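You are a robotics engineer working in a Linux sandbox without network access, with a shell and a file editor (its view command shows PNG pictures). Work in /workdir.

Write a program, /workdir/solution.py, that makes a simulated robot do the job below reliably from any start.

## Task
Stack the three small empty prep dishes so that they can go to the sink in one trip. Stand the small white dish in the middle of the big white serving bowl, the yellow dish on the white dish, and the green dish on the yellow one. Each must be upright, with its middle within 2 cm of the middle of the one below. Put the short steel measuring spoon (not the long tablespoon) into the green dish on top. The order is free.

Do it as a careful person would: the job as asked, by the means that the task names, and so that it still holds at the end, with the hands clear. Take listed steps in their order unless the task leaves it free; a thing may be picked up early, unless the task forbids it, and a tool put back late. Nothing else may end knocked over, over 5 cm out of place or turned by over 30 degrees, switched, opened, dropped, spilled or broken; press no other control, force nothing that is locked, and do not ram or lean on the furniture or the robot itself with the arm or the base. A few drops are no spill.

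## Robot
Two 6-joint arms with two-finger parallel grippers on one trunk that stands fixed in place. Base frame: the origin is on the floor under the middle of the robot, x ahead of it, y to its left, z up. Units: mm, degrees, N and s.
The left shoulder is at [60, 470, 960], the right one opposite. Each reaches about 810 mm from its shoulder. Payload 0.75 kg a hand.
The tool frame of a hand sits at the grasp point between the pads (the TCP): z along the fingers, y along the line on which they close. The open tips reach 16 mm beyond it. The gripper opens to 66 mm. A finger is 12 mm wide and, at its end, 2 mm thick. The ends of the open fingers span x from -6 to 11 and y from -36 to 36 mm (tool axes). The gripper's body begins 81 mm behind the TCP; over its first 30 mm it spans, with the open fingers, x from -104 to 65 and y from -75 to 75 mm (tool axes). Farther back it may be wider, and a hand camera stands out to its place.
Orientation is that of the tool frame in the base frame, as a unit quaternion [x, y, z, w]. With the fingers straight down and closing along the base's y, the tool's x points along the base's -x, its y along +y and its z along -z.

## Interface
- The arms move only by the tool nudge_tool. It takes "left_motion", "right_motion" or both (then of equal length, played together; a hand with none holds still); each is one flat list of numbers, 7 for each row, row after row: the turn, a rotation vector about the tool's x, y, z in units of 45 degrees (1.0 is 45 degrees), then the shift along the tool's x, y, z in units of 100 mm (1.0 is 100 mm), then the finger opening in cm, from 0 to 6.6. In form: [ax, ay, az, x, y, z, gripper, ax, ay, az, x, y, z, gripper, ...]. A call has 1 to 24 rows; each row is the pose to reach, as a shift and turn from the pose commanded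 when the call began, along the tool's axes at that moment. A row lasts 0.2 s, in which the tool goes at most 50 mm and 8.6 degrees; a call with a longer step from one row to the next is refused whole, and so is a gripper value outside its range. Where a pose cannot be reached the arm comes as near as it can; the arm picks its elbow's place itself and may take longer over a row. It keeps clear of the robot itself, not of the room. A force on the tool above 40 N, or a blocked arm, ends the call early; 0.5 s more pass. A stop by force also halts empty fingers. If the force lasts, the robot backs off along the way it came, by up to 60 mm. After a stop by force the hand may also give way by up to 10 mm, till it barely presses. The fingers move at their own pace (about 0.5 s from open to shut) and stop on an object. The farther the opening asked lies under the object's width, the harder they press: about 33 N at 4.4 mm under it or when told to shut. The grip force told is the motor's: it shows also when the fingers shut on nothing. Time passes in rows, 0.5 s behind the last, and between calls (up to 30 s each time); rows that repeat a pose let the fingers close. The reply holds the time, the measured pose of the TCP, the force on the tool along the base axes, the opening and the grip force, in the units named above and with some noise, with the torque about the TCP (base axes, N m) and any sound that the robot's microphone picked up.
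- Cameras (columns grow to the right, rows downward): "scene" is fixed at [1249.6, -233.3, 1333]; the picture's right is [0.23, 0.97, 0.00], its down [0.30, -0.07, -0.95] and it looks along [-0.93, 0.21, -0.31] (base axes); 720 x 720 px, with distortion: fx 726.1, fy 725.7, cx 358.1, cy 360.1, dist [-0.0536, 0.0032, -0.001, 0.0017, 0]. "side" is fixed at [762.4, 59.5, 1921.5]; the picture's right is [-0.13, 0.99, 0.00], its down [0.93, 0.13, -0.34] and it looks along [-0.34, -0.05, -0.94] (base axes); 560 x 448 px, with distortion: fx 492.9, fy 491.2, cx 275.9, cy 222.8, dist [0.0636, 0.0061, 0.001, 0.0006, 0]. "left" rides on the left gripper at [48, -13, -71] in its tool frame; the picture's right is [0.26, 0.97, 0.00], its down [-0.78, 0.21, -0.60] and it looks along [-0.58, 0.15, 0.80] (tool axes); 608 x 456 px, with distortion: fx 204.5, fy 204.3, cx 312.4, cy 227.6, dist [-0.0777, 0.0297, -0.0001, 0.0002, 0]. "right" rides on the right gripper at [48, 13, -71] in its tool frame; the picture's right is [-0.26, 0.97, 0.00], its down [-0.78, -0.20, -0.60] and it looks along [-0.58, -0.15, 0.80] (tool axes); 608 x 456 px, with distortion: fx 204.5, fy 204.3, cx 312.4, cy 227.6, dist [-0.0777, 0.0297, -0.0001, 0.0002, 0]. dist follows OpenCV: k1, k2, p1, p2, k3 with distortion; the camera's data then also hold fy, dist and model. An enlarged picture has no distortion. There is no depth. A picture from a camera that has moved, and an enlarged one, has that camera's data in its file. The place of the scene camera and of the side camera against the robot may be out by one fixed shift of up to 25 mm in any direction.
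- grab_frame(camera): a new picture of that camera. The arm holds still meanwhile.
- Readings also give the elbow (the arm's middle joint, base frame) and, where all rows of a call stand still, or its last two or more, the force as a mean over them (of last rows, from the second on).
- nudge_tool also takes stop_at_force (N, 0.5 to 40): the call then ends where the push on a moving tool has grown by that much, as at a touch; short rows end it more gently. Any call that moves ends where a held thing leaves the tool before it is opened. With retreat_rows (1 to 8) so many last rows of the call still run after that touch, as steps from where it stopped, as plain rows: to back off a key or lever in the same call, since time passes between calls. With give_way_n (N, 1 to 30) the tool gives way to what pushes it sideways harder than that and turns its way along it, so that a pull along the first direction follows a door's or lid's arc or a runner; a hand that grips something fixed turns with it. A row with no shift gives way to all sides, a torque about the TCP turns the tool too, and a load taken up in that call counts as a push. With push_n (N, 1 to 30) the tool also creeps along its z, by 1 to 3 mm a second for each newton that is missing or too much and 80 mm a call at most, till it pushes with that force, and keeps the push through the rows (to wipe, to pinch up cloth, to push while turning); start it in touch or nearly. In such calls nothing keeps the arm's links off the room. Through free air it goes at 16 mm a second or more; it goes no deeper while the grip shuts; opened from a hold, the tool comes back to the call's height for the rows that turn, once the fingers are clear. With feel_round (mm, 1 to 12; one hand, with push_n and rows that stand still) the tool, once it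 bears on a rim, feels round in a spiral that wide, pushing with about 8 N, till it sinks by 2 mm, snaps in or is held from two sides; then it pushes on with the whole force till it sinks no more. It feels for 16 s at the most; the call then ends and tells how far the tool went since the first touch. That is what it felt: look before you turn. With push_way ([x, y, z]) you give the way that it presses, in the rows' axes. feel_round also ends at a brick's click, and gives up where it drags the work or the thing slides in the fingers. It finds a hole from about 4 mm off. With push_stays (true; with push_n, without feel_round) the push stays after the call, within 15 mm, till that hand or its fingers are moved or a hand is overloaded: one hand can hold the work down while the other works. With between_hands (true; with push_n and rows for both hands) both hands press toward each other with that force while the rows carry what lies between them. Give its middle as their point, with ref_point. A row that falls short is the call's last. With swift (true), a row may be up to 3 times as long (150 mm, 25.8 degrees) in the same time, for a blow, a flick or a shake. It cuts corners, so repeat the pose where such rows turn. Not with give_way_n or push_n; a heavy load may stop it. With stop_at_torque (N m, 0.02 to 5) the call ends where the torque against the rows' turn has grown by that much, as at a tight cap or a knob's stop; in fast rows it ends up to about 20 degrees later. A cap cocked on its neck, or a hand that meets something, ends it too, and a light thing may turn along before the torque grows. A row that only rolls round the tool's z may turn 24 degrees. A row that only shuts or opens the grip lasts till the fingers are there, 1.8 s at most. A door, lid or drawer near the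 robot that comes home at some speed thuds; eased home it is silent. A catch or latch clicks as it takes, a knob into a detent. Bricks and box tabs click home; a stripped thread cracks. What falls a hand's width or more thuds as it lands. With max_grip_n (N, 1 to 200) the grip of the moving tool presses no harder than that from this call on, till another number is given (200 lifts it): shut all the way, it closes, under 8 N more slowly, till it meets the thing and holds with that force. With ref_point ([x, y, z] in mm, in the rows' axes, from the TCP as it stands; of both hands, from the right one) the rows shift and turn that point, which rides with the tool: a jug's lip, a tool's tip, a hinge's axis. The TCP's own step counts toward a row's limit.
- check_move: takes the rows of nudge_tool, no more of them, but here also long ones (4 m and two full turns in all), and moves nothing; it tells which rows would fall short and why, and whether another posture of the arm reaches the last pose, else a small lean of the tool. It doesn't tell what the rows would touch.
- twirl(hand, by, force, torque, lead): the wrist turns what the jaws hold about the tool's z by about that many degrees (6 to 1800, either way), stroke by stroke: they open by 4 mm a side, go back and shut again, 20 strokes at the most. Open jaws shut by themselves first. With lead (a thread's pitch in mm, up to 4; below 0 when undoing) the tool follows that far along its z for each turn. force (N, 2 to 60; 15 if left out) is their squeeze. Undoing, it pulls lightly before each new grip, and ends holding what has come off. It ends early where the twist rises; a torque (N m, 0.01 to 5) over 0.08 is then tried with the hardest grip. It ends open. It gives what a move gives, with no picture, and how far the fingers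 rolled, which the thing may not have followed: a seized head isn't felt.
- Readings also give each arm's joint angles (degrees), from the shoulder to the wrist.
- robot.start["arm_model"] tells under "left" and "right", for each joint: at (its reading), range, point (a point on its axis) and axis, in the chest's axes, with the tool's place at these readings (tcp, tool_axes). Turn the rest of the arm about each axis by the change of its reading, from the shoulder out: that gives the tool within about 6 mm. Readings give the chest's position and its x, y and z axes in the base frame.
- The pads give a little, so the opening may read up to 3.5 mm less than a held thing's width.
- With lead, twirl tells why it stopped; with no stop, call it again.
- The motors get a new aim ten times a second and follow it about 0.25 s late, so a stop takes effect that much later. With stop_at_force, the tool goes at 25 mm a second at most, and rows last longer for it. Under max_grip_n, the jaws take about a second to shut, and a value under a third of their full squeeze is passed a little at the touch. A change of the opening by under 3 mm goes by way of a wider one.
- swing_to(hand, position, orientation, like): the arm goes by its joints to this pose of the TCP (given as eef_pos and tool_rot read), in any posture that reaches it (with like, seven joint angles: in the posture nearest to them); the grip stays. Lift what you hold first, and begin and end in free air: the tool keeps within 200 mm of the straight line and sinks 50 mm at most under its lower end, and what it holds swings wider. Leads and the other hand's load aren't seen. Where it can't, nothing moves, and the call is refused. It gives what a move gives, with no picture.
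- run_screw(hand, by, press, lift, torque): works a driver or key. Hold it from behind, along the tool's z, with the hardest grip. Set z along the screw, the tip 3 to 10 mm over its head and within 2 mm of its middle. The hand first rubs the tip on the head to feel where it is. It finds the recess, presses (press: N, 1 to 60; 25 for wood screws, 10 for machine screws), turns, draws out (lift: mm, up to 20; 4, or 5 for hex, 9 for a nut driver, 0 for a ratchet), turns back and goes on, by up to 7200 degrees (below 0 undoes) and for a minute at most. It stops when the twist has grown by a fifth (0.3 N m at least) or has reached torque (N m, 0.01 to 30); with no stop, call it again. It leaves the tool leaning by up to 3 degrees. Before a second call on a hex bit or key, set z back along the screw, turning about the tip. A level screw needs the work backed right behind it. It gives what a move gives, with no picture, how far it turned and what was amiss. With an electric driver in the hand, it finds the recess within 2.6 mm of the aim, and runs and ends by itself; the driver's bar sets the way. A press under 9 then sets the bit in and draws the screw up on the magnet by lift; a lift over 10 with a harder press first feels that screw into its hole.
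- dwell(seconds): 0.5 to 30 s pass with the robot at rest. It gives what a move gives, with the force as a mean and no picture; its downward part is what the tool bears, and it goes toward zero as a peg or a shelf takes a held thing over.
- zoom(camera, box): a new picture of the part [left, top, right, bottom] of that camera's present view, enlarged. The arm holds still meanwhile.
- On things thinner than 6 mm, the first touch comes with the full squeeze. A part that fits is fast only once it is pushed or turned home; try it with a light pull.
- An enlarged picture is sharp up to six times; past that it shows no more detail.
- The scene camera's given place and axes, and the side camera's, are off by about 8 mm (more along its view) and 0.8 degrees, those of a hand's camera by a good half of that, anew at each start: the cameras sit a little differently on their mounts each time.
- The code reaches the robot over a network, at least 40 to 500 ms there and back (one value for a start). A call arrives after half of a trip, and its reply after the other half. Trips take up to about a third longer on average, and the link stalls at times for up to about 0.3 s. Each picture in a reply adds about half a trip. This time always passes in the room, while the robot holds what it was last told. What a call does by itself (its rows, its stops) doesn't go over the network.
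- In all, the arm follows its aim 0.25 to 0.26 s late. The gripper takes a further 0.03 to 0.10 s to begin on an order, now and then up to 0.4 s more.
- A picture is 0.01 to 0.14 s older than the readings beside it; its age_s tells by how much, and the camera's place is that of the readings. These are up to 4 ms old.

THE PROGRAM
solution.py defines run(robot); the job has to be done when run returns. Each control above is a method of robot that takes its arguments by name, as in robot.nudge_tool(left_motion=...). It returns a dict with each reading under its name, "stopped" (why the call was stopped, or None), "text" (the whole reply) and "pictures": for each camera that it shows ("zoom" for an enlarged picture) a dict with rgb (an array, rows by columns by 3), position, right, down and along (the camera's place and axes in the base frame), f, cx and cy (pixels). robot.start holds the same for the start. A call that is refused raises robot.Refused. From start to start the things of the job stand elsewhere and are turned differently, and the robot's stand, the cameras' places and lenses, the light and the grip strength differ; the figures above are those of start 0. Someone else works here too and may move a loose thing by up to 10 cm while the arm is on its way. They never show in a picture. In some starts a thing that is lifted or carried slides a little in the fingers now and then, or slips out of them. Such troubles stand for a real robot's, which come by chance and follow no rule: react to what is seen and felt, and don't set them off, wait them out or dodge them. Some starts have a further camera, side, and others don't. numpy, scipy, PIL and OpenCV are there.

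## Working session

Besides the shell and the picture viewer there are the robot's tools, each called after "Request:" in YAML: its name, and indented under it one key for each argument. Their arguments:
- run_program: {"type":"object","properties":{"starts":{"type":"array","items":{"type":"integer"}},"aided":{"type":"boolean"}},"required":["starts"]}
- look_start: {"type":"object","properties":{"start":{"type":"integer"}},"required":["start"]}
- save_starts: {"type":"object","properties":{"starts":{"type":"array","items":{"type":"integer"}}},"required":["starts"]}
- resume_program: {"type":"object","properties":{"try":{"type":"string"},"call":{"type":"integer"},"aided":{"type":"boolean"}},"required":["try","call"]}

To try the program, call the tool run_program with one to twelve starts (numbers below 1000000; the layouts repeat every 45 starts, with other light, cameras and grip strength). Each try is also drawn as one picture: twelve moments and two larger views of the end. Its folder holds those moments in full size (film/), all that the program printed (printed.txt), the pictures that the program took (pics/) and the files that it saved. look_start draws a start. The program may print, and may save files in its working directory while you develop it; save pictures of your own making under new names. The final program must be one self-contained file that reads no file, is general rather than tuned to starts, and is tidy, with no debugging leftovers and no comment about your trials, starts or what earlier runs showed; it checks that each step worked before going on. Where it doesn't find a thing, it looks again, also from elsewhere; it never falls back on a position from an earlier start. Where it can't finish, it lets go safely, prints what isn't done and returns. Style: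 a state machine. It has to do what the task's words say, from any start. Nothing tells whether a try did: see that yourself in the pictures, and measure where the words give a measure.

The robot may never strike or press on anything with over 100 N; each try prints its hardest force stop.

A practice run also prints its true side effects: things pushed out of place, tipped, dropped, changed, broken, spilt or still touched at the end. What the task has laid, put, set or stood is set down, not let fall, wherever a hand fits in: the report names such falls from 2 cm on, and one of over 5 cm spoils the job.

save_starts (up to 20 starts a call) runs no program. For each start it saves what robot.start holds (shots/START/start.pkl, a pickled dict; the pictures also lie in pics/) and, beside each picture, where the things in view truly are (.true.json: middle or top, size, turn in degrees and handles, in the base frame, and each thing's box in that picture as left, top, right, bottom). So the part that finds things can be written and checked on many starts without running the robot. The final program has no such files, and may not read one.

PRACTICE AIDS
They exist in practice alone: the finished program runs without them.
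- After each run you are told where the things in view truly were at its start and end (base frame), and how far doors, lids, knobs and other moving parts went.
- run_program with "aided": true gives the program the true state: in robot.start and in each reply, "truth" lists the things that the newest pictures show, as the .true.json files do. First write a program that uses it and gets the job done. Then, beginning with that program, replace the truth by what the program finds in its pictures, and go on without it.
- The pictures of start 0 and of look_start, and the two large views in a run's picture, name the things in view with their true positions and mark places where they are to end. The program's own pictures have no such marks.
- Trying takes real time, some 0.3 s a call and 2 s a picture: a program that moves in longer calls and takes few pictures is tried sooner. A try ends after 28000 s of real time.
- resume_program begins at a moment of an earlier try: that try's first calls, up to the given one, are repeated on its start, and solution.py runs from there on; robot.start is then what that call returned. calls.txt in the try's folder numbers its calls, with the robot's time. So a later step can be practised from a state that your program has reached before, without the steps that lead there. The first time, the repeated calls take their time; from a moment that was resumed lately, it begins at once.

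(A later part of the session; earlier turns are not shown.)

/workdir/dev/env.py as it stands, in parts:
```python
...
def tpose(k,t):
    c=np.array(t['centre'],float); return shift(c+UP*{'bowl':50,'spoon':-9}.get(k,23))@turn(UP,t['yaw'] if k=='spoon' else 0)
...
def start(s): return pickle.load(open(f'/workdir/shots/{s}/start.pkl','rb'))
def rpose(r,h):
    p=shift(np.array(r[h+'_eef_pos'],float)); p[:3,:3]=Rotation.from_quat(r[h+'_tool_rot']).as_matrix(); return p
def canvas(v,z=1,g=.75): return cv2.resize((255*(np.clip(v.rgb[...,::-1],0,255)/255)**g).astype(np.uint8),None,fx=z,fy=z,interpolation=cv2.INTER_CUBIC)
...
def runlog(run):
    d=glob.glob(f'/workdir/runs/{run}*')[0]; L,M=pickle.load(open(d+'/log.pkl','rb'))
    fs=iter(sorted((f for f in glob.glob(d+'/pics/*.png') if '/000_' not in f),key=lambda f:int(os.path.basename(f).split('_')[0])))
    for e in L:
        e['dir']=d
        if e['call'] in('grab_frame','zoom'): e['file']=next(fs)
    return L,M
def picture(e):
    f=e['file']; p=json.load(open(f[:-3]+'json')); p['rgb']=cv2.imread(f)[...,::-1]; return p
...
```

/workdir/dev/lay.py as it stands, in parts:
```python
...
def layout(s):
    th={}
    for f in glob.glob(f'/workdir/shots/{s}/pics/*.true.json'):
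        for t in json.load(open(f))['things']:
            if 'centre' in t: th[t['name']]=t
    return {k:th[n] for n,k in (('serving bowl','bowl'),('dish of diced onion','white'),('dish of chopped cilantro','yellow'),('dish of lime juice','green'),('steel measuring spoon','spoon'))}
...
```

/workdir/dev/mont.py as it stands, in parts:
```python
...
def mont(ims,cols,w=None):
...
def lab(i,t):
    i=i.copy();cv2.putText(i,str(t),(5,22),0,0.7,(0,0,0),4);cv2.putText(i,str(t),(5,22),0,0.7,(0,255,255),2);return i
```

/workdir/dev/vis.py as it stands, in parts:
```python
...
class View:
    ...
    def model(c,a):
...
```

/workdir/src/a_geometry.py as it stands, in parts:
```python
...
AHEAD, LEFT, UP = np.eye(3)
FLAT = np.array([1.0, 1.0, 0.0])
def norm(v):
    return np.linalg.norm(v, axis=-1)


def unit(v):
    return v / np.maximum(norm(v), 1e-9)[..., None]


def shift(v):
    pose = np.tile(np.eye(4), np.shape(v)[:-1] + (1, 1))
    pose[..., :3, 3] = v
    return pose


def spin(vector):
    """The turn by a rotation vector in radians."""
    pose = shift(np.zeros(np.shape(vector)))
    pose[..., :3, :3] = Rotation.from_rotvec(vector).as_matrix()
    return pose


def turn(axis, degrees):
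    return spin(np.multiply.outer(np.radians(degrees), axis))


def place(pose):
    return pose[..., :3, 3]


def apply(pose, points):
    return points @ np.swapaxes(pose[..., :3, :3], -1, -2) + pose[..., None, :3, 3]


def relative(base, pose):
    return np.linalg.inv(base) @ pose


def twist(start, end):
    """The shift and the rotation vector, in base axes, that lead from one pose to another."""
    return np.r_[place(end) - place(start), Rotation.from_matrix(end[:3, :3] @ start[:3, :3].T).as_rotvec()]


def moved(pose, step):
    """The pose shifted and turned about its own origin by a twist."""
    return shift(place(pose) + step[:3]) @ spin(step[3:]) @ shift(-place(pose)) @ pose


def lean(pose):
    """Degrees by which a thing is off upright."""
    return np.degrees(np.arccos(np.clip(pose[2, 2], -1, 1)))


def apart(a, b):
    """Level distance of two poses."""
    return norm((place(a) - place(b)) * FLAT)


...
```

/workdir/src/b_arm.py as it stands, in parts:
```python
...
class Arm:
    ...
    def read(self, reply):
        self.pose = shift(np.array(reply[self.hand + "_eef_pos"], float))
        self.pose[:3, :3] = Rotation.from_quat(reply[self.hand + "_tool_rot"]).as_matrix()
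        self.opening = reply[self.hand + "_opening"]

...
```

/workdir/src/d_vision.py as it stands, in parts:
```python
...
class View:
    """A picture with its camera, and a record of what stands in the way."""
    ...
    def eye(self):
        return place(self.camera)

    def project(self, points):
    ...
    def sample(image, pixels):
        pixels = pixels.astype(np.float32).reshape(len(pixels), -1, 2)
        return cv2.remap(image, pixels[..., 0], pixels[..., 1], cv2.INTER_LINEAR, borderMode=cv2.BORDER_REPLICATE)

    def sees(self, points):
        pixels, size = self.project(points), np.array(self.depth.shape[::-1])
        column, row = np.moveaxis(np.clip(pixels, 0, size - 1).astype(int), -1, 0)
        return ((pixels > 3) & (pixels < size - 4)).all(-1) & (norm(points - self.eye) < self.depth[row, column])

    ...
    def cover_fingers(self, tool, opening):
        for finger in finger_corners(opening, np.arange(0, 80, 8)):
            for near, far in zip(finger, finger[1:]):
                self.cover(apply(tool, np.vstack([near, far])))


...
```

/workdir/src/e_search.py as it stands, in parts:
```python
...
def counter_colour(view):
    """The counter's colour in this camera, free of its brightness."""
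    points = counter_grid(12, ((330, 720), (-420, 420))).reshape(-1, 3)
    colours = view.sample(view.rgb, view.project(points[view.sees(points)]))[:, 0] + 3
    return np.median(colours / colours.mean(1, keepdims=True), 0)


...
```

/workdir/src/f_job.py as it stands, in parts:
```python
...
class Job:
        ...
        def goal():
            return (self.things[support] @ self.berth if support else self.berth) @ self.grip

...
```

```bash
cd /workdir && ls runs && ls runs/009_start1 | head -20 && sed -n 1,125p runs/009_start1/out.txt | cut -c1-170
```

```text
004_start0
005_start0
006_start0
007_start0
008_start1
009_start1
calls.txt
film
film.png
log.pkl
out.txt
pics
printed.txt
solution.py
4     find bowl q0.77 s0.47 err [-11.  -45.6   2.5] tilt [-0.1  4.7]
4     find bowl q0.58 s0.34 err [ 380.  -124.1   10.3] tilt [1.8 4.2]
4     find white q0.91 s0.73 err [-13.2 -20.9   8.5] tilt [0.3 3.2]
4     find white MISS
4     find yellow q0.80 s0.53 err [-16.  -23.5   8.7] tilt [-1.6  3.7]
4     find yellow MISS
4     find green MISS
4     find green q0.64 s0.52 err [ -7.8 -21.4  -2.3] tilt [-1.1  1.6]
4     find spoon q1.00 s1.00 err [0. 0. 0.] tilt [0. 0.]
4     find spoon q1.00 s1.00 err [0. 0. 0.] tilt [0. 0.]
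4 t7 SURVEY None left -> INSPECT open 66.0 
7     measure bowl q0.66 s0.53 err [  0.2 -22.   -4.3] tilt [1.7 2.5]
7 t16 INSPECT white right -> LOCATE open 66.0 [313.0, 249.0, 933.0] tilt 0
10     measure white q0.93 s0.84 err [-14.6 -15.4   7.7] tilt [0.4 4. ]
10 t24 LOCATE white left -> PLAN open 66.0 [313.0, 249.0, 933.0] tilt 0
10 t24 PLAN white left -> APPROACH open 66.0 [313.0, 249.0, 933.0] tilt 0 tilt 25 tip [  3.5  42.  -15. ] stop None
13     measure white q0.79 s0.69 err [-6.5 -7.3  8.6] tilt [0.  4.6]
15     measure white q0.81 s0.72 err [-3.8 -4.5  8.9] tilt [0.2 4.5]
17     measure white q0.86 s0.76 err [-1.6 -0.6  8.8] tilt [-0.1  4.2]
17 t35 APPROACH white left -> GRASP open 30.0 [313.0, 249.0, 933.0] tilt 0
20     held True open 5.0 tip [  2.5  41.2 -16.8] tilt 25 err [-2.2 -1.2  9.2] [-0.4  3.2] 1
20 t40 GRASP white left -> CARRY open 5.0 [312.0, 246.0, 955.0] tilt 1
21   TEXT stopped in row 8 (left hand): the held thing left the tool; the commanded pose is now the measured one []
24 t48 RECOVER white left -> INSPECT open 30.0 [330.0, 269.0, 933.0] tilt 0
26     measure bowl q0.91 s0.74 err [-11.4 -11.8  10.9] tilt [2.1 3.4]
26 t53 INSPECT white left -> LOCATE open 66.0 [330.0, 269.0, 933.0] tilt 0
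28     measure white q0.94 s0.82 err [-14.1 -17.1   8. ] tilt [-0.2  3.8]
28 t58 LOCATE white left -> PLAN open 66.0 [330.0, 269.0, 933.0] tilt 0
28 t58 PLAN white left -> APPROACH open 66.0 [330.0, 269.0, 933.0] tilt 0 tilt 25 tip [  3.5  42.  -15. ] stop None
31     measure white q0.79 s0.68 err [-5.8 -7.3  8.2] tilt [-0.1  4.6]
33     measure white q0.82 s0.73 err [-2.8 -3.6  8.7] tilt [-0.2  4.4]
35     measure white q0.83 s0.74 err [-1.1 -0.   8.4] tilt [-0.4  4.2]
35 t69 APPROACH white left -> GRASP open 30.0 [330.0, 269.0, 933.0] tilt 0
38     held True open 5.1 tip [  2.6  41.2 -15.7] tilt 25 err [-2.5 -1.6  9.5] [-1.2  2.4] 2
38 t74 GRASP white left -> CARRY open 5.1 [331.0, 268.0, 955.0] tilt 2
41     held True open 4.6 tip [  2.6  41.2 -15.7] tilt 25 err [-6.5 -0.9  7.5] [2.6 2.5] 2
41     measure bowl q0.90 s0.54 err [-10.2  -6.4   8.3] tilt [1.7 2.8]
41 t83 CARRY white left -> SET_DOWN open 4.6 [401.0, 35.0, 1050.0] tilt 2
43     held True open 4.6 tip [  2.   41.  -14.7] tilt 23 err [-5.4 -0.8  7. ] [0.2 1.9] 2
43     measure bowl q0.64 s0.34 err [-10.3  -6.7   6.5] tilt [2.  3.4]
49 t99 SET_DOWN white left -> INSPECT open 29.6 [448.0, -23.0, 941.0] tilt 0
51     measure bowl q0.92 s0.78 err [-11.9 -12.6  11.5] tilt [2.  3.2]
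51     measure white q0.73 s0.65 err [-16.1 -12.   15.9] tilt [1.4 4. ]
51 t103 INSPECT yellow left -> LOCATE open 65.6 [445.0, 227.0, 933.0] tilt 0
53     measure yellow q0.81 s0.73 err [ -9.5 -15.    7.9] tilt [-0.6  4.2]
53 t107 LOCATE yellow left -> PLAN open 65.6 [445.0, 227.0, 933.0] tilt 0
53 t107 PLAN yellow left -> APPROACH open 65.6 [445.0, 227.0, 933.0] tilt 0 tilt 34 tip [  6.1  42.  -18. ] stop None
57     measure yellow q0.83 s0.69 err [-3.7 -2.7  9.3] tilt [0.9 3.7]
59     measure yellow q0.76 s0.67 err [-1.3 -0.2  9. ] tilt [0.3 4.4]
61     measure yellow q0.81 s0.69 err [0.7 3.9 8.7] tilt [-0.1  4.2]
61 t120 APPROACH yellow left -> GRASP open 29.6 [445.0, 227.0, 933.0] tilt 0
64     held False open 0.0 tip [  6.1  42.  -18. ] tilt 34 err [5.7 3.9 8.7] [-0.1  4.2] 0
64 t125 GRASP yellow left -> RECOVER open 0.0 [440.0, 227.0, 933.0] tilt 0
65   TEXT stopped in row 1 (left hand): the held thing left the tool; the commanded pose is now the measured one []
69 t134 RECOVER yellow left -> INSPECT open 30.0 [440.0, 227.0, 933.0] tilt 0
71     measure bowl q0.92 s0.78 err [-12.9 -13.1  11.5] tilt [2.1 3.3]
71 t138 INSPECT yellow left -> LOCATE open 66.0 [440.0, 227.0, 933.0] tilt 0
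73     measure yellow q0.80 s0.70 err [ -8.5 -14.3   9.9] tilt [-0.1  4.9]
73 t142 LOCATE yellow left -> PLAN open 66.0 [440.0, 227.0, 933.0] tilt 0
73 t142 PLAN yellow left -> APPROACH open 66.0 [440.0, 227.0, 933.0] tilt 0 tilt 34 tip [  6.1  42.  -18. ] stop None
76     measure yellow q0.83 s0.68 err [-3.8 -3.4  9.7] tilt [0.9 3.7]
78     measure yellow q0.74 s0.65 err [-1.9 -0.7  9.3] tilt [0.3 4.3]
80     measure yellow q0.81 s0.69 err [0.1 4.1 8.7] tilt [-0.   4.4]
80 t154 APPROACH yellow left -> GRASP open 30.0 [440.0, 227.0, 933.0] tilt 0
83     held True open 5.5 tip [  5.9  41.3 -19.2] tilt 34 err [0.4 3.6 8.9] [0.7 4.8] 1
83 t159 GRASP yellow left -> CARRY open 5.5 [437.0, 225.0, 954.0] tilt 1
86     held True open 5.0 tip [  5.4  40.7 -19.2] tilt 31 err [-5.1  1.8  9.6] [-1.3  4.3] 4
86     measure bowl q0.94 s0.60 err [-6.2 -3.8  9.1] tilt [1.7 3.7]
86 t166 CARRY yellow left -> SET_DOWN open 5.0 [401.0, 11.0, 1056.0] tilt 4
88     held True open 4.6 tip [  4.8  41.  -19. ] tilt 27 err [-3.8  1.9 10.4] [-1.7  5.4] 4
88     measure white q0.57 s0.45 err [-6.4 -0.4 15.1] tilt [1.8 4.9]
94 t182 SET_DOWN yellow left -> INSPECT open 29.6 [447.0, -20.0, 987.0] tilt 0
96     measure bowl q0.91 s0.77 err [-13.1 -13.4  12.2] tilt [2.1 3.3]
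96     measure yellow q0.64 s0.58 err [-15.5 -10.7  14.2] tilt [0.7 4.6]
96 t186 INSPECT green left -> LOCATE open 65.6 [501.0, -251.0, 933.0] tilt 0
99     measure green q0.86 s0.77 err [ -6.  -11.8  -1.7] tilt [0.6 1.6]
99 t193 LOCATE green right -> PLAN open 66.0 [501.0, -251.0, 933.0] tilt 0
99 t193 PLAN green right -> APPROACH open 66.0 [501.0, -251.0, 933.0] tilt 0 tilt 34 tip [  6.1  42.  -18. ] stop None
102     measure green q0.78 s0.70 err [-1.  -7.5 -1.7] tilt [0.8 2.3]
104     measure green q0.69 s0.62 err [-0.2 -5.6 -1.3] tilt [1.  2.5]
106     measure green q0.83 s0.71 err [ 0.7 -3.4 -1.6] tilt [1.  2.6]
106 t205 APPROACH green right -> GRASP open 30.0 [501.0, -251.0, 933.0] tilt 0
109     held True open 5.6 tip [  5.3  40.4 -18.1] tilt 32 err [ 0.2 -5.3 -1.6] [ 1. -1.] 4
109 t210 GRASP green right -> CARRY open 5.6 [500.0, -252.0, 952.0] tilt 4
112     held True open 5.6 tip [  5.3  39.6 -18. ] tilt 32 err [ 2.6 -6.3 -1.2] [0.6 5.6] 3
112     measure bowl q0.70 s0.45 err [  1.3 -16.9  -3. ] tilt [2.5 2.7]
112 t217 CARRY green right -> SET_DOWN open 5.6 [391.0, -67.0, 1118.0] tilt 3
114     held True open 5.6 tip [  5.4  39.9 -17.8] tilt 32 err [ 1.6 -5.4 -1.8] [0.9 3.7] 2
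114     measure yellow q0.79 s0.65 err [ 0.6 -9.7 -2. ] tilt [-0.1  3.4]
122 t236 SET_DOWN green right -> INSPECT open 29.6 [447.0, -20.0, 1033.0] tilt 0
124     measure bowl q0.95 s0.79 err [  1.  -16.5  -7.3] tilt [0.4 3.1]
124     measure green q0.74 s0.66 err [  0.3 -15.7  -6.8] tilt [0.3 1.9]
124 t239 INSPECT spoon right -> LOCATE open 65.6 [324.0, -299.0, 919.0] tilt 0
126     find spoon q1.00 s1.00 err [0. 0. 0.] tilt [0. 0.]
126     measure spoon q1.00 s1.00 err [0. 0. 0.] tilt [0. 0.]
126 t245 LOCATE spoon right -> PLAN open 65.6 [324.0, -299.0, 919.0] tilt 0
126 t245 PLAN spoon right -> APPROACH open 65.6 [324.0, -299.0, 919.0] tilt 0 tilt 0 tip [ 8.  -0.   5.4] stop None
129     find spoon q1.00 s1.00 err [0. 0. 0.] tilt [0. 0.]
129     measure spoon q1.00 s1.00 err [0. 0. 0.] tilt [0. 0.]
131     find spoon q1.00 s1.00 err [0. 0. 0.] tilt [0. 0.]
131     measure spoon q1.00 s1.00 err [0. 0. 0.] tilt [0. 0.]
132 t257 APPROACH spoon right -> GRASP open 29.6 [324.0, -299.0, 919.0] tilt 0
136 t265 GRASP spoon right -> LOCATE open 20.2 [322.0, -308.0, 920.0] tilt 51
138     find spoon q1.00 s1.00 err [0. 0. 0.] tilt [0. 0.]
138     measure spoon q1.00 s1.00 err [0. 0. 0.] tilt [0. 0.]
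138 t268 LOCATE spoon right -> PLAN open 65.6 [322.0, -308.0, 920.0] tilt 51
138 t268 PLAN spoon right -> APPROACH open 65.6 [322.0, -308.0, 920.0] tilt 51 tilt 0 tip [ 8.  -0.   5.4] stop None
141     find spoon q1.00 s1.00 err [0. 0. 0.] tilt [0. 0.]
141     measure spoon q1.00 s1.00 err [0. 0. 0.] tilt [0. 0.]
143     find spoon q1.00 s1.00 err [0. 0. 0.] tilt [0. 0.]
143     measure spoon q1.00 s1.00 err [0. 0. 0.] tilt [0. 0.]
144 t280 APPROACH spoon right -> GRASP open 29.6 [322.0, -308.0, 920.0] tilt 51
148 t288 GRASP spoon right -> LOCATE open 19.8 [318.0, -314.0, 920.0] tilt 51
150     find spoon q1.00 s1.00 err [0. 0. 0.] tilt [0. 0.]
150     measure spoon q1.00 s1.00 err [0. 0. 0.] tilt [0. 0.]
150 t291 LOCATE spoon right -> PLAN open 66.0 [318.0, -314.0, 920.0] tilt 51
150 t291 PLAN spoon right -> APPROACH open 66.0 [318.0, -314.0, 920.0] tilt 51 tilt 0 tip [ 8.  -0.   5.4] stop None
153     find spoon q1.00 s1.00 err [0. 0. 0.] tilt [0. 0.]
153     measure spoon q1.00 s1.00 err [0. 0. 0.] tilt [0. 0.]
155     find spoon q1.00 s1.00 err [0. 0. 0.] tilt [0. 0.]
155     measure spoon q1.00 s1.00 err [0. 0. 0.] tilt [0. 0.]
156 t303 APPROACH spoon right -> GRASP open 30.0 [318.0, -314.0, 920.0] tilt 51
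160 t311 GRASP spoon right -> LOCATE open 19.8 [313.0, -321.0, 920.0] tilt 51
162     find spoon q1.00 s1.00 err [0. 0. 0.] tilt [0. 0.]
162     measure spoon q1.00 s1.00 err [0. 0. 0.] tilt [0. 0.]
```

View /workdir/start0/pics/000_scene.png

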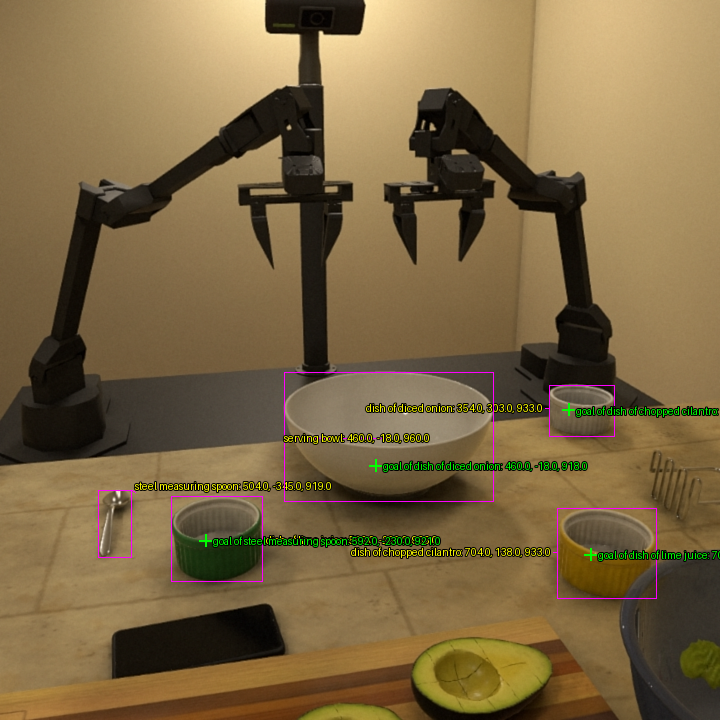

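```bash
cd /workdir && cat dev/lay.py dev/mont.py && python - <<'E'
exec(open('dev/env.py').read())
for s in range(45):
    L=layout(s); print(s,' '.join('%s(%d,%d%s)'%(k[:2],*L[k]['centre'][:2],',%d'%L[k]['yaw'] if k=='spoon' else '') for k in ('bowl','white','yellow','green','spoon')),end=' | ' if s%2==0 else '\n')
print()
t=json.load(open('shots/0/pics/000_scene.true.json')); print([ (x['name'],x.get('size')) for x in (t if isinstance(t,list) else t['things'])])
print(layout(0)['spoon'])
print([s for s in range(60) if 'side' in start(s)['pictures']])
E
```

```text
import json,glob,numpy as np
def layout(s):
    th={}
    for f in glob.glob(f'/workdir/shots/{s}/pics/*.true.json'):
        for t in json.load(open(f))['things']:
            if 'centre' in t: th[t['name']]=t
    return {k:th[n] for n,k in (('serving bowl','bowl'),('dish of diced onion','white'),('dish of chopped cilantro','yellow'),('dish of lime juice','green'),('steel measuring spoon','spoon'))}
if __name__=='__main__':
  for s in range(45):
    L=layout(s); d=lambda k,y:int(np.hypot(L[k]['centre'][0]-60,L[k]['centre'][1]-y))
    b=np.array(L['bowl']['centre'][:2])
    print(s,'bowl L/R',d('bowl',470),d('bowl',-470),'W',d('white',470),d('white',-470),'Y',d('yellow',470),d('yellow',-470),'G',d('green',470),d('green',-470),'s',d('spoon',-470),'| to bowl',[int(np.linalg.norm(np.array(L[k]['centre'][:2])-b)) for k in ('white','yellow','green','spoon')])
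import sys,cv2,numpy as np,os
def mont(ims,cols,w=None):
    ims=[i for i in ims if i is not None]
    h0=max(i.shape[0] for i in ims);w0=max(i.shape[1] for i in ims)
    rows=(len(ims)+cols-1)//cols
    M=np.zeros((rows*h0,cols*w0,3),np.uint8)
    for k,i in enumerate(ims):
        M[k//cols*h0:k//cols*h0+i.shape[0],k%cols*w0:k%cols*w0+i.shape[1]]=i
    if w: M=cv2.resize(M,None,fx=w/M.shape[1],fy=w/M.shape[1],interpolation=cv2.INTER_AREA)
    return M
def lab(i,t):
    i=i.copy();cv2.putText(i,str(t),(5,22),0,0.7,(0,0,0),4);cv2.putText(i,str(t),(5,22),0,0.7,(0,255,255),2);return i
0 bo(460,-18) wh(354,303) ye(704,138) gr(592,-230) sp(504,-345,178) | 1 bo(454,-13) wh(313,249) ye(445,227) gr(501,-251) sp(324,-299,180)
2 bo(440,55) wh(512,350) ye(657,258) gr(664,-134) sp(520,-253,170) | 3 bo(408,45) wh(363,265) ye(573,262) gr(634,-167) sp(434,-254,153)
4 bo(410,54) wh(386,323) ye(650,265) gr(487,-160) sp(314,-230,158) | 5 bo(369,-66) wh(311,253) ye(611,80) gr(608,-120) sp(404,-283,86)
6 bo(506,-72) wh(404,300) ye(532,163) gr(562,-303) sp(426,-301,33) | 7 bo(591,-24) wh(585,335) ye(619,195) gr(724,-255) sp(600,-349,-100)
8 bo(400,-17) wh(370,272) ye(613,189) gr(629,-266) sp(317,-309,-126) | 9 bo(519,-1) wh(456,314) ye(597,218) gr(658,-295) sp(448,-309,-82)
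10 bo(535,-50) wh(449,272) ye(732,145) gr(693,-267) sp(432,-283,106) | 11 bo(383,158) wh(428,473) ye(629,251) gr(597,-7) sp(415,-144,-102)
12 bo(417,117) wh(505,353) ye(706,319) gr(646,-104) sp(460,-235,-115) | 13 bo(382,58) wh(315,273) ye(591,186) gr(627,-55) sp(387,-180,28)
14 bo(410,73) wh(423,315) ye(627,207) gr(493,-164) sp(401,-191,86) | 15 bo(366,100) wh(303,403) ye(583,198) gr(574,0) sp(295,-101,-101)
16 bo(382,105) wh(383,366) ye(658,238) gr(586,-161) sp(376,-257,-96) | 17 bo(410,30) wh(305,316) ye(623,208) gr(566,-232) sp(409,-300,144)
18 bo(547,57) wh(520,392) ye(652,263) gr(662,-170) sp(525,-305,19) | 19 bo(484,37) wh(437,313) ye(748,194) gr(598,-208) sp(555,-370,-27)
20 bo(483,-26) wh(388,308) ye(535,206) gr(560,-328) sp(344,-291,73) | 21 bo(402,71) wh(370,358) ye(540,269) gr(505,-124) sp(398,-288,-8)
22 bo(591,13) wh(418,254) ye(605,209) gr(486,-208) sp(347,-302,78) | 23 bo(507,120) wh(439,432) ye(698,311) gr(489,-100) sp(499,-247,-60)
24 bo(384,36) wh(327,241) ye(555,251) gr(614,-109) sp(362,-232,-100) | 25 bo(410,-37) wh(395,293) ye(612,152) gr(541,-275) sp(347,-357,-48)
26 bo(562,27) wh(445,280) ye(606,258) gr(617,-293) sp(554,-192,-167) | 27 bo(432,-40) wh(410,371) ye(470,145) gr(510,-307) sp(360,-298,-148)
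28 bo(511,0) wh(447,315) ye(610,224) gr(689,-220) sp(452,-303,53) | 29 bo(507,18) wh(376,298) ye(630,224) gr(611,-258) sp(442,-324,64)
30 bo(500,17) wh(326,269) ye(623,225) gr(550,-273) sp(351,-263,0) | 31 bo(520,0) wh(470,278) ye(741,193) gr(533,-195) sp(381,-216,67)
32 bo(462,-188) wh(353,175) ye(533,67) gr(493,-486) sp(353,-488,-174) | 33 bo(468,-50) wh(317,185) ye(605,158) gr(484,-345) sp(337,-277,74)
34 bo(385,24) wh(323,292) ye(593,220) gr(469,-240) sp(294,-281,120) | 35 bo(410,105) wh(391,425) ye(604,311) gr(614,-165) sp(463,-132,-2)
36 bo(399,-16) wh(409,299) ye(583,207) gr(523,-346) sp(415,-235,-83) | 37 bo(402,13) wh(421,289) ye(610,151) gr(665,-224) sp(379,-204,-169)
38 bo(356,82) wh(417,328) ye(544,226) gr(511,-212) sp(435,-333,177) | 39 bo(410,51) wh(319,310) ye(626,264) gr(514,-183) sp(340,-266,34)
40 bo(535,16) wh(481,272) ye(607,228) gr(691,-187) sp(464,-230,-149) | 41 bo(410,-32) wh(409,322) ye(602,180) gr(497,-254) sp(381,-245,85)
42 bo(410,-42) wh(442,239) ye(568,172) gr(652,-178) sp(472,-291,72) | 43 bo(434,11) wh(453,335) ye(588,236) gr(683,-193) sp(438,-287,-65)
44 bo(472,0) wh(345,244) ye(619,219) gr(514,-193) sp(342,-206,-94) | 
[('dish of diced onion', [90.0, 88.0, 46.0]), ('serving bowl', [88.0, 88.0]), ('dish of chopped cilantro', [90.0, 88.0, 46.0]), ('dish of lime juice', [90.0, 88.0, 46.0]), ('steel measuring spoon', [125.0, 30.0, 19.0]), ('serving bowl', [250.0, 246.0, 100.0])]
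{'name': 'steel measuring spoon', 'centre': [504.0, -345.0, 919.0], 'size': [125.0, 30.0, 19.0], 'yaw': 178.0, 'tilt': 0, 'foot_top_z': [910.0, 929.0], 'box': [-46, 154, 1, 195]}
[0, 1, 2, 3, 4, 5, 6, 7, 8, 9, 10, 11, 12, 13, 14, 15, 16, 17, 18, 19, 20, 21, 22, 23, 24, 25, 26, 27, 28, 29, 30, 31, 32, 33, 34, 35, 36, 37, 38, 39, 40, 41, 42, 43, 44, 45, 46, 47, 48, 49, 50, 51, 52, 53, 54, 55, 56, 57, 58, 59]
```

View /workdir/start0/pics/000_side.png

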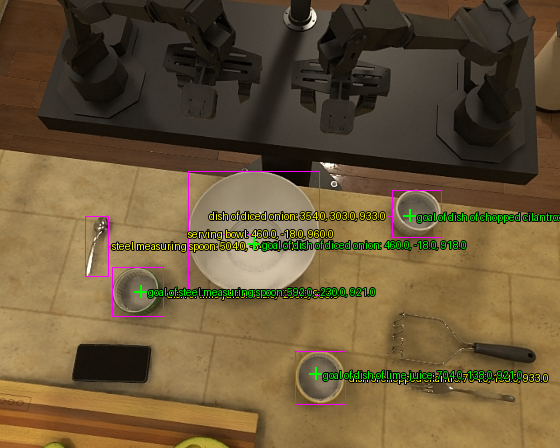

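```bash
cd /workdir && python - <<'E'
exec(open('dev/env.py').read())
L,M=runlog('009')
ims=[]
for n in (4,126,129,131,138,143):
    e=L[n-1]; v=View(picture(e)); ims.append(lab(canvas(v),f"{n} {e['kw']['camera']}"))
cv2.imwrite('pics/m.png',mont(ims,3))
E
```

```text
(no output)
```

View /workdir/pics/m.png

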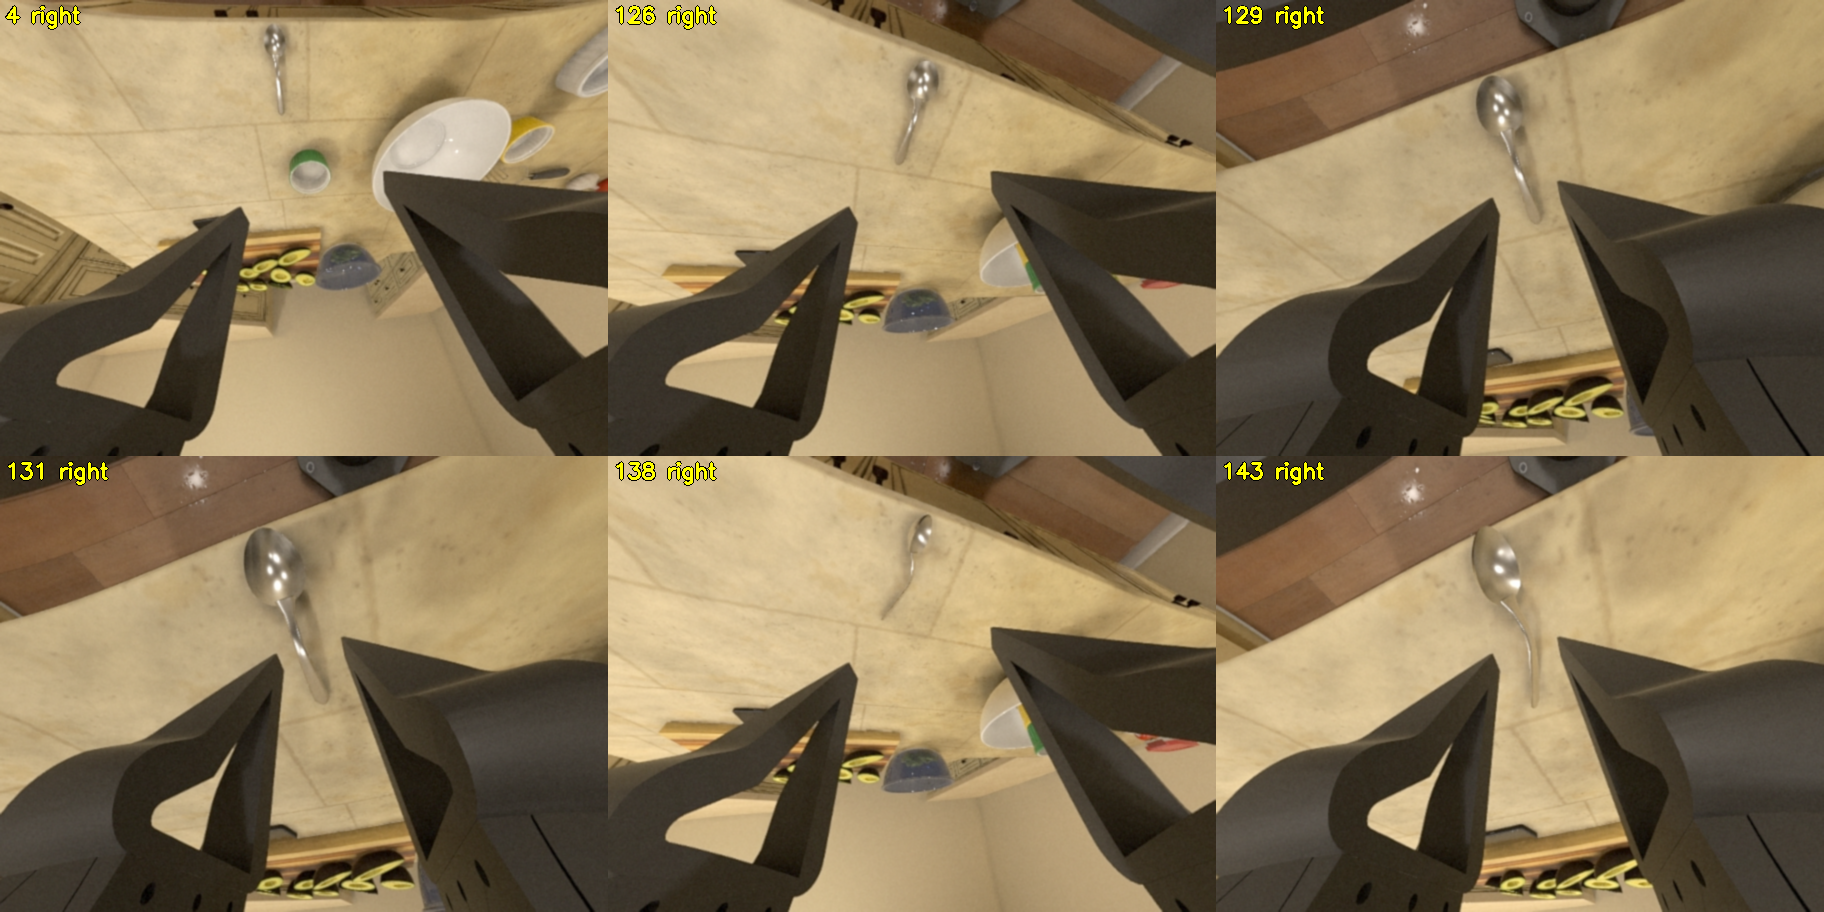

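```bash
cd /workdir && cp -r src src_ctx2 && python - <<'E'
import re
a=open('src/a_geometry.py').read()
a=a.replace('''    return shift(place(pose) + step[:3]) @ spin(step[3:]) @ shift(-place(pose)) @ pose
''','''    result = spin(step[..., 3:]) @ pose
    result[..., :3, 3] = place(pose) + step[..., :3]
    return result
''')
a=a.replace('''def apart(a, b):''','''def righting(pose):
    """The rotation vector that stands a thing upright."""
    return unit(np.cross(pose[:3, 2], UP)) * np.radians(lean(pose))


def apart(a, b):''')
open('src/a_geometry.py','w').write(a)
E
cat > src/b_arm.py <<'E'
# --------------------------------------------------------------------------------------------- arm

HANDS = ("left", "right")
SIDE = {"left": 1, "right": -1}
SHOULDER = {hand: np.array([60.0, 470.0 * SIDE[hand], 960.0]) for hand in HANDS}
UPPER_ARM, FOREARM, HAND_LENGTH = np.array([60.0, 0.0, 300.0]), 300.0, 199.7
FINGERTIP = np.array([3.5, 0.0, 16.0])
STRETCH = 594.0  # from shoulder to wrist; a straighter arm is hard to steer
JOINT_AXES = np.array([UP, LEFT, LEFT, UP, LEFT, UP])
JOINT_RANGE = np.radians([[-170, -98, 14, -168, 15, -172], [170, 67, 172, 168, 121, 172]])
WIDE_OPEN = 66.0


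def wrist_for(hand, pose):
    return place(pose) - HAND_LENGTH * pose[..., :3, 2] - SHOULDER[hand]


def joints_for(hand, pose):
    """Joint angles, elbow up, for one tool pose or many."""
    w = wrist_for(hand, pose)
    upper, kink = norm(UPPER_ARM), np.arctan2(UPPER_ARM[0], UPPER_ARM[2])
    bend = np.arccos(np.clip((norm(w) ** 2 - upper ** 2 - FOREARM ** 2) / (2 * upper * FOREARM), -1, 1))
    yaw = np.arctan2(w[..., 1], w[..., 0])
    pitch = np.arctan2(norm(w * FLAT), w[..., 2]) - np.arctan2(FOREARM * np.sin(bend), upper + FOREARM * np.cos(bend))
    m = turn(LEFT, -np.degrees(pitch + bend)) @ turn(UP, -np.degrees(yaw)) @ pose
    return np.stack([yaw, pitch - kink, bend + kink, np.arctan2(m[..., 1, 2], m[..., 0, 2]),
                     np.arccos(np.clip(m[..., 2, 2], -1, 1)), np.arctan2(m[..., 2, 1], -m[..., 2, 0])], -1)


def pose_for(hand, joints):
    """The tool pose at these joint angles, and its Jacobian."""
    pose, frames = shift(SHOULDER[hand]), []
    links = np.array([0 * UP, UPPER_ARM, FOREARM * UP, 0 * UP, 0 * UP, HAND_LENGTH * UP])
    for rotation, link in zip(spin(JOINT_AXES * joints[:, None]), shift(links)):
        frames.append(pose)
        pose = pose @ rotation @ link
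    axes = np.array([frame[:3, :3] @ axis for frame, axis in zip(frames, JOINT_AXES)])
    return pose, np.vstack([np.cross(axes, place(pose) - place(np.array(frames))).T, axes.T])


class Stopped(Exception):
    """The robot ended a move early."""


class Arm:
    """One arm, steered by its measured pose.

    Friction leaves each joint behind its command by some slack, to the side it came from. The command
    leads by that slack and by a steady offset; a Kalman filter learns both from where the moves end.
    The reading in turn is off the true pose by a twist, which is learnt from things that stand upright.
    """

    def __init__(self, robot, hand):
        self.robot, self.hand, self.shoulder = robot, hand, SHOULDER[hand]
        self.read(robot.start)
        self.command, self.jaws = self.reading, WIDE_OPEN
        slack = np.radians([0.12, 1.4, 0.55, 0.12, 0.25, 0.08])
        self.model = np.r_[np.zeros(6), slack]
        self.doubt = np.diag(np.r_[[6.0] * 3, [0.02] * 3, 0.3 * slack] ** 2)
        self.misreading, self.lessons = np.zeros(6), 0

    def read(self, reply):
        self.reading = shift(np.array(reply[self.hand + "_eef_pos"], float))
        self.reading[:3, :3] = Rotation.from_quat(reply[self.hand + "_tool_rot"]).as_matrix()
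        self.opening = reply[self.hand + "_opening"]

    @property
    def pose(self):
        return moved(self.reading, self.misreading)

    def calibrate(self, seen, level):
        """Learn from a thing that is upright at this level; gives the change to all that the hand sees."""
        before = self.pose
        self.lessons += 1
        gain = max(1 / self.lessons, 0.4)
        self.misreading[3:] += gain * righting(seen)
        self.misreading[2] += gain * (level - (self.pose @ relative(before, seen))[2, 3])
        return self.pose @ np.linalg.inv(before)

    # ---- reach

    def wrist(self, pose):
        return wrist_for(self.hand, moved(pose, -self.misreading))

    def joints(self, pose):
        return joints_for(self.hand, moved(pose, -self.misreading))

    def within_reach(self, pose):
        """The pose, drawn level toward the shoulder as far as the arm's length demands."""
        w = self.wrist(pose)
        excess = norm(w * FLAT) - np.sqrt(np.maximum(STRETCH ** 2 - w[..., 2] ** 2, 0))
        return shift(-unit(w * FLAT) * np.maximum(excess, 0)[..., None]) @ pose

    def raised(self, pose, height):
        return self.within_reach(shift(np.multiply.outer(height, UP)) @ pose)

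    # ---- steering

    def burden(self, pose):
        """How the slack of each joint grows with the arm's overhang."""
        return np.r_[1, max(norm((place(pose) - self.shoulder) * FLAT) / 600, 0.6), 1, 1, 1, 1]

    def send(self, poses):
        """Command these poses, one a row."""
        for first in range(0, len(poses), 24):
            rows = []
            for pose in poses[first:first + 24]:
                step = twist(np.eye(4), relative(self.command, pose))
                rows += [*np.degrees(step[3:]) / 45, *step[:3] / 100, self.jaws / 10]
            reply = self.robot.nudge_tool(**{self.hand + "_motion": [float(value) for value in rows]})
            self.command = pose
            self.read(reply)
            if reply["stopped"]:
                self.command = self.reading
                self.doubt[:6, :6] += np.diag(np.r_[[8.0] * 3, [0.02] * 3] ** 2)
                raise Stopped(reply["stopped"])

    def follow(self, path, touching=False):
        """Lead the joints through these angles. A move that may end in touch teaches nothing."""
        start = last = joints_for(self.hand, self.reading)
        gap, jacobian = twist(self.reading, self.command), pose_for(self.hand, start)[1]
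        slack = self.model[6:] * self.burden(self.reading)
        lead = np.clip(np.linalg.solve(jacobian, gap - self.model[:6]), -slack, slack)
        offset = twist(pose_for(self.hand, start + lead)[0], self.command)
        way, run, poses = np.zeros(6), np.zeros(6), [self.command]
        for joints in path:
            step = np.where(np.abs(joints - last) > np.radians(0.08), joints - last, 0)
            run = np.where(step * way < 0, 0, run) + np.abs(step)
            way, last = np.where(step, np.sign(step), way), last + step
            slack = self.model[6:] * self.burden(pose_for(self.hand, joints)[0])
            lead = np.where(step, way * slack, lead)
            before = poses[-1]
            step = twist(before, moved(pose_for(self.hand, joints + lead)[0], offset))
            count = int(max(norm(step[:3]) / 45, np.degrees(norm(step[3:])) / 8)) + 1
            poses += [moved(before, step * (i + 1) / count) for i in range(count)]
        self.send(poses[1:] + poses[-1:])
        if not touching:
            went = joints_for(self.hand, self.reading) - start
            self.learn(way * ((run > np.radians(0.5)) | (way * went > np.radians(0.15))), np.abs(went[:5]).max())

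    def learn(self, way, distance):
        """Update offset and slack; a joint with no clear way may stand anywhere in its slack."""
        jacobian = pose_for(self.hand, joints_for(self.hand, self.reading))[1] * self.burden(self.reading)
        slack = self.model[6:]
        self.doubt += np.diag(np.r_[[0.5 + 12 * distance] * 3, [0.001 + 0.02 * distance] * 3,
                                    slack * (0.02 + 0.15 * distance)] ** 2)
        effect = np.hstack([np.eye(6), jacobian * way])
        noise = jacobian @ np.diag((slack * np.where(way, 0.12, 1.0)) ** 2) @ jacobian.T
        noise += np.diag(np.r_[[0.3] * 3, [0.001] * 3] ** 2)
        gain = self.doubt @ effect.T @ np.linalg.inv(effect @ self.doubt @ effect.T + noise)
        self.model += gain @ (twist(self.reading, self.command) - effect @ self.model)
        self.model[6:] = np.clip(self.model[6:], 0, np.radians(2.5))
        self.doubt -= gain @ effect @ self.doubt

    def straight(self, start, goal, pace):
        step = twist(start, goal)
        count = int(max(norm(step[:3]), 5 * np.degrees(norm(step[3:]))) / pace) + 1
        return [self.joints(self.within_reach(moved(start, step * (i + 1) / count))) for i in range(count)]

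    def line(self, *goals, pace=20.0, touching=False):
        """Go straight from goal to goal, at so many mm a row."""
        legs = [self.straight(start, goal, pace) for start, goal in zip((self.pose,) + goals, goals)]
        self.follow(sum(legs, []), touching)

    def settle(self, goal, tolerance=2.0, pace=12.0):
        for _ in range(3):
            self.line(goal, pace=pace)
            if norm(place(goal) - place(self.pose)) < tolerance:
                break

    def swing(self, goal):
        """Go by the joints, which never winds the wrist up, and never dip under the lower end."""
        start, end = self.joints(self.pose), self.joints(goal)
        count = int(np.degrees(np.abs(end - start) * [1.5, 1.5, 1, 1, 1, 0.7]).max() / 3.5) + 2
        floor, path = min(self.pose[2, 3], goal[2, 3]), []
        for share in (1 - np.cos(np.pi * np.arange(1, count + 1) / count)) / 2:
            joints = start + (end - start) * share
            pose = moved(pose_for(self.hand, joints)[0], self.misreading)
            if pose[2, 3] < floor - 2:
                joints = self.joints(self.raised(pose, floor - pose[2, 3]))
            path.append(joints)
        self.follow(path)

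    def grip(self, opening):
        self.jaws = opening
        self.send([self.command] * 4)


E
python - <<'E'
exec(open('/workdir/dev/env.py').read())
L,M=runlog('009')
ims=[]
for n in (129,131,143,155):
    e=L[n-1]; p=picture(e); im=p['rgb'][40:270,200:400,::-1]
    ims.append(lab(cv2.resize((255*(im/255.)**.8).astype(np.uint8),None,fx=3.2,fy=3.2,interpolation=cv2.INTER_CUBIC),str(n)))
cv2.imwrite('/workdir/pics/m.png',mont(ims,4,1800))
E
```

```text
(no output)
```

View /workdir/pics/m.png

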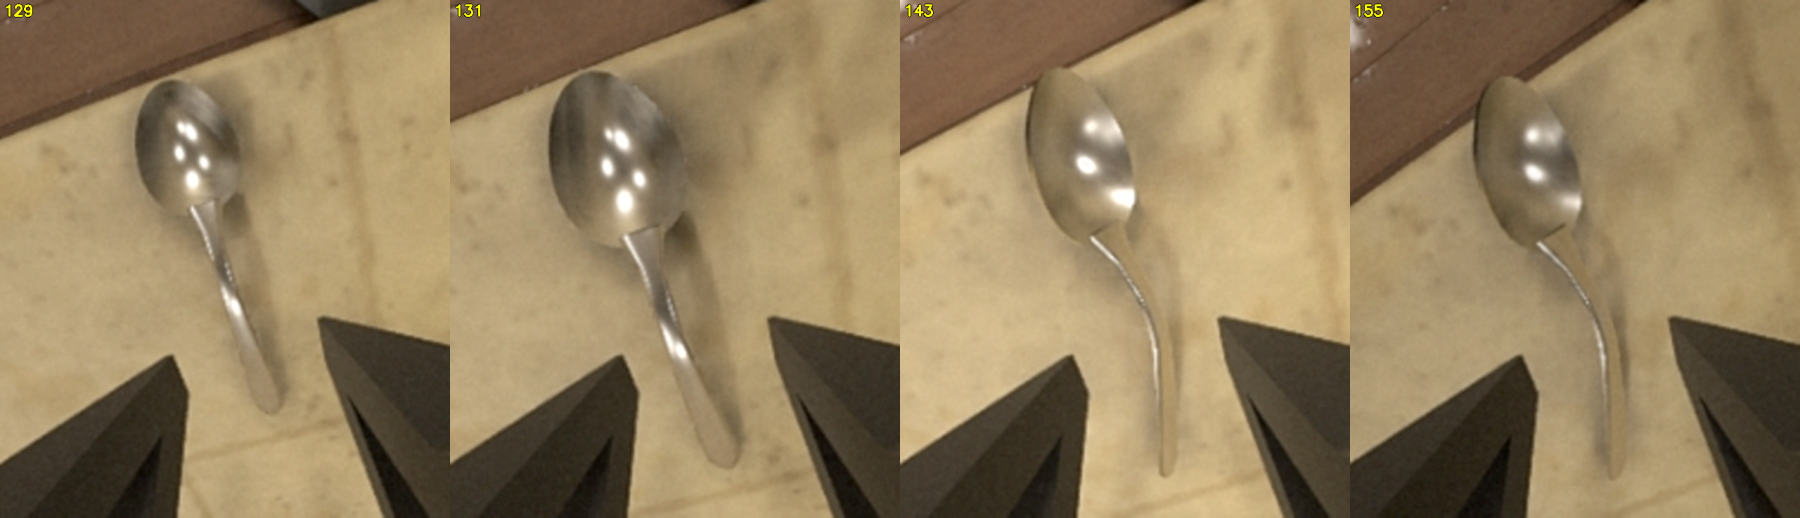

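```bash
cd /workdir && cat >> dev/env.py <<'E'
def oldview(e,skew=(0,0,0),dz=0,L=None):
    """view of a log entry of the old runs, with a given misreading"""
    p=picture(e); h=e['kw']['camera']
    if h not in HANDS: v=View(p); v.counter=counter_colour(v); return v
    r=[x for x in L[:e['n']] if h+'_eef_pos' in x['r']][-1]['r']; T=rpose(r,h)
    m=next((x['mounts'][h] for x in L[e['n']:] if h in x['mounts']),np.eye(4))
    A=moved(T,np.r_[0,0,dz,np.radians(skew)])
    v=View(p,A@m@np.linalg.inv(T)); v.cover_fingers(A,r[h+'_opening']); v.tool=A
    v.counter=next((x['tints'][h] for x in L[e['n']:] if h in x['tints']),v.counter); return v
E
python - <<'E'
exec(open('/workdir/dev/env.py').read())
L,M=runlog('009')
ims=[]
for n in (129,131,141,143):
    e=L[n-1]; v=oldview(e,(2.5,-0.8,0),2,L); P=tpose('spoon',e['T']['spoon']); print(e['T']['spoon'])
    g=np.stack(np.broadcast_arrays(*np.ogrid[-80:80:.125,-30:30:.125],10.),-1).transpose(1,0,2)
    im=v.sample(v.rgb,v.project(apply(P,g.reshape(-1,3)).reshape(g.shape)))[...,::-1]
    im=(255*(im/255.)**.8).astype(np.uint8).copy()
    for x in range(-70,71,10): cv2.line(im,((x+80)*8,0),((x+80)*8,15+15*(x==0)),(0,0,255)); cv2.circle(im,((x+80)*8,240),1,(255,0,0))
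    for y in range(-20,21,10): cv2.line(im,(0,(y+30)*8),(15,(y+30)*8),(0,0,255))
    ims.append(lab(im,n))
cv2.imwrite('/workdir/pics/m.png',mont(ims,2,1800))
E
```

```text
{'name': 'steel measuring spoon', 'centre': [324.0, -299.0, 919.0], 'size': [125.0, 30.0, 19.0], 'yaw': 180.0, 'tilt': 0, 'foot_top_z': [910.0, 929.0]}
{'name': 'steel measuring spoon', 'centre': [324.0, -299.0, 919.0], 'size': [125.0, 30.0, 19.0], 'yaw': 180.0, 'tilt': 0, 'foot_top_z': [910.0, 929.0]}
{'name': 'steel measuring spoon', 'centre': [322.0, -308.0, 920.0], 'size': [125.0, 30.0, 19.0], 'yaw': 175.0, 'tilt': 51, 'foot_top_z': [901.0, 938.0]}
{'name': 'steel measuring spoon', 'centre': [322.0, -308.0, 920.0], 'size': [125.0, 30.0, 19.0], 'yaw': 175.0, 'tilt': 51, 'foot_top_z': [901.0, 938.0]}
```

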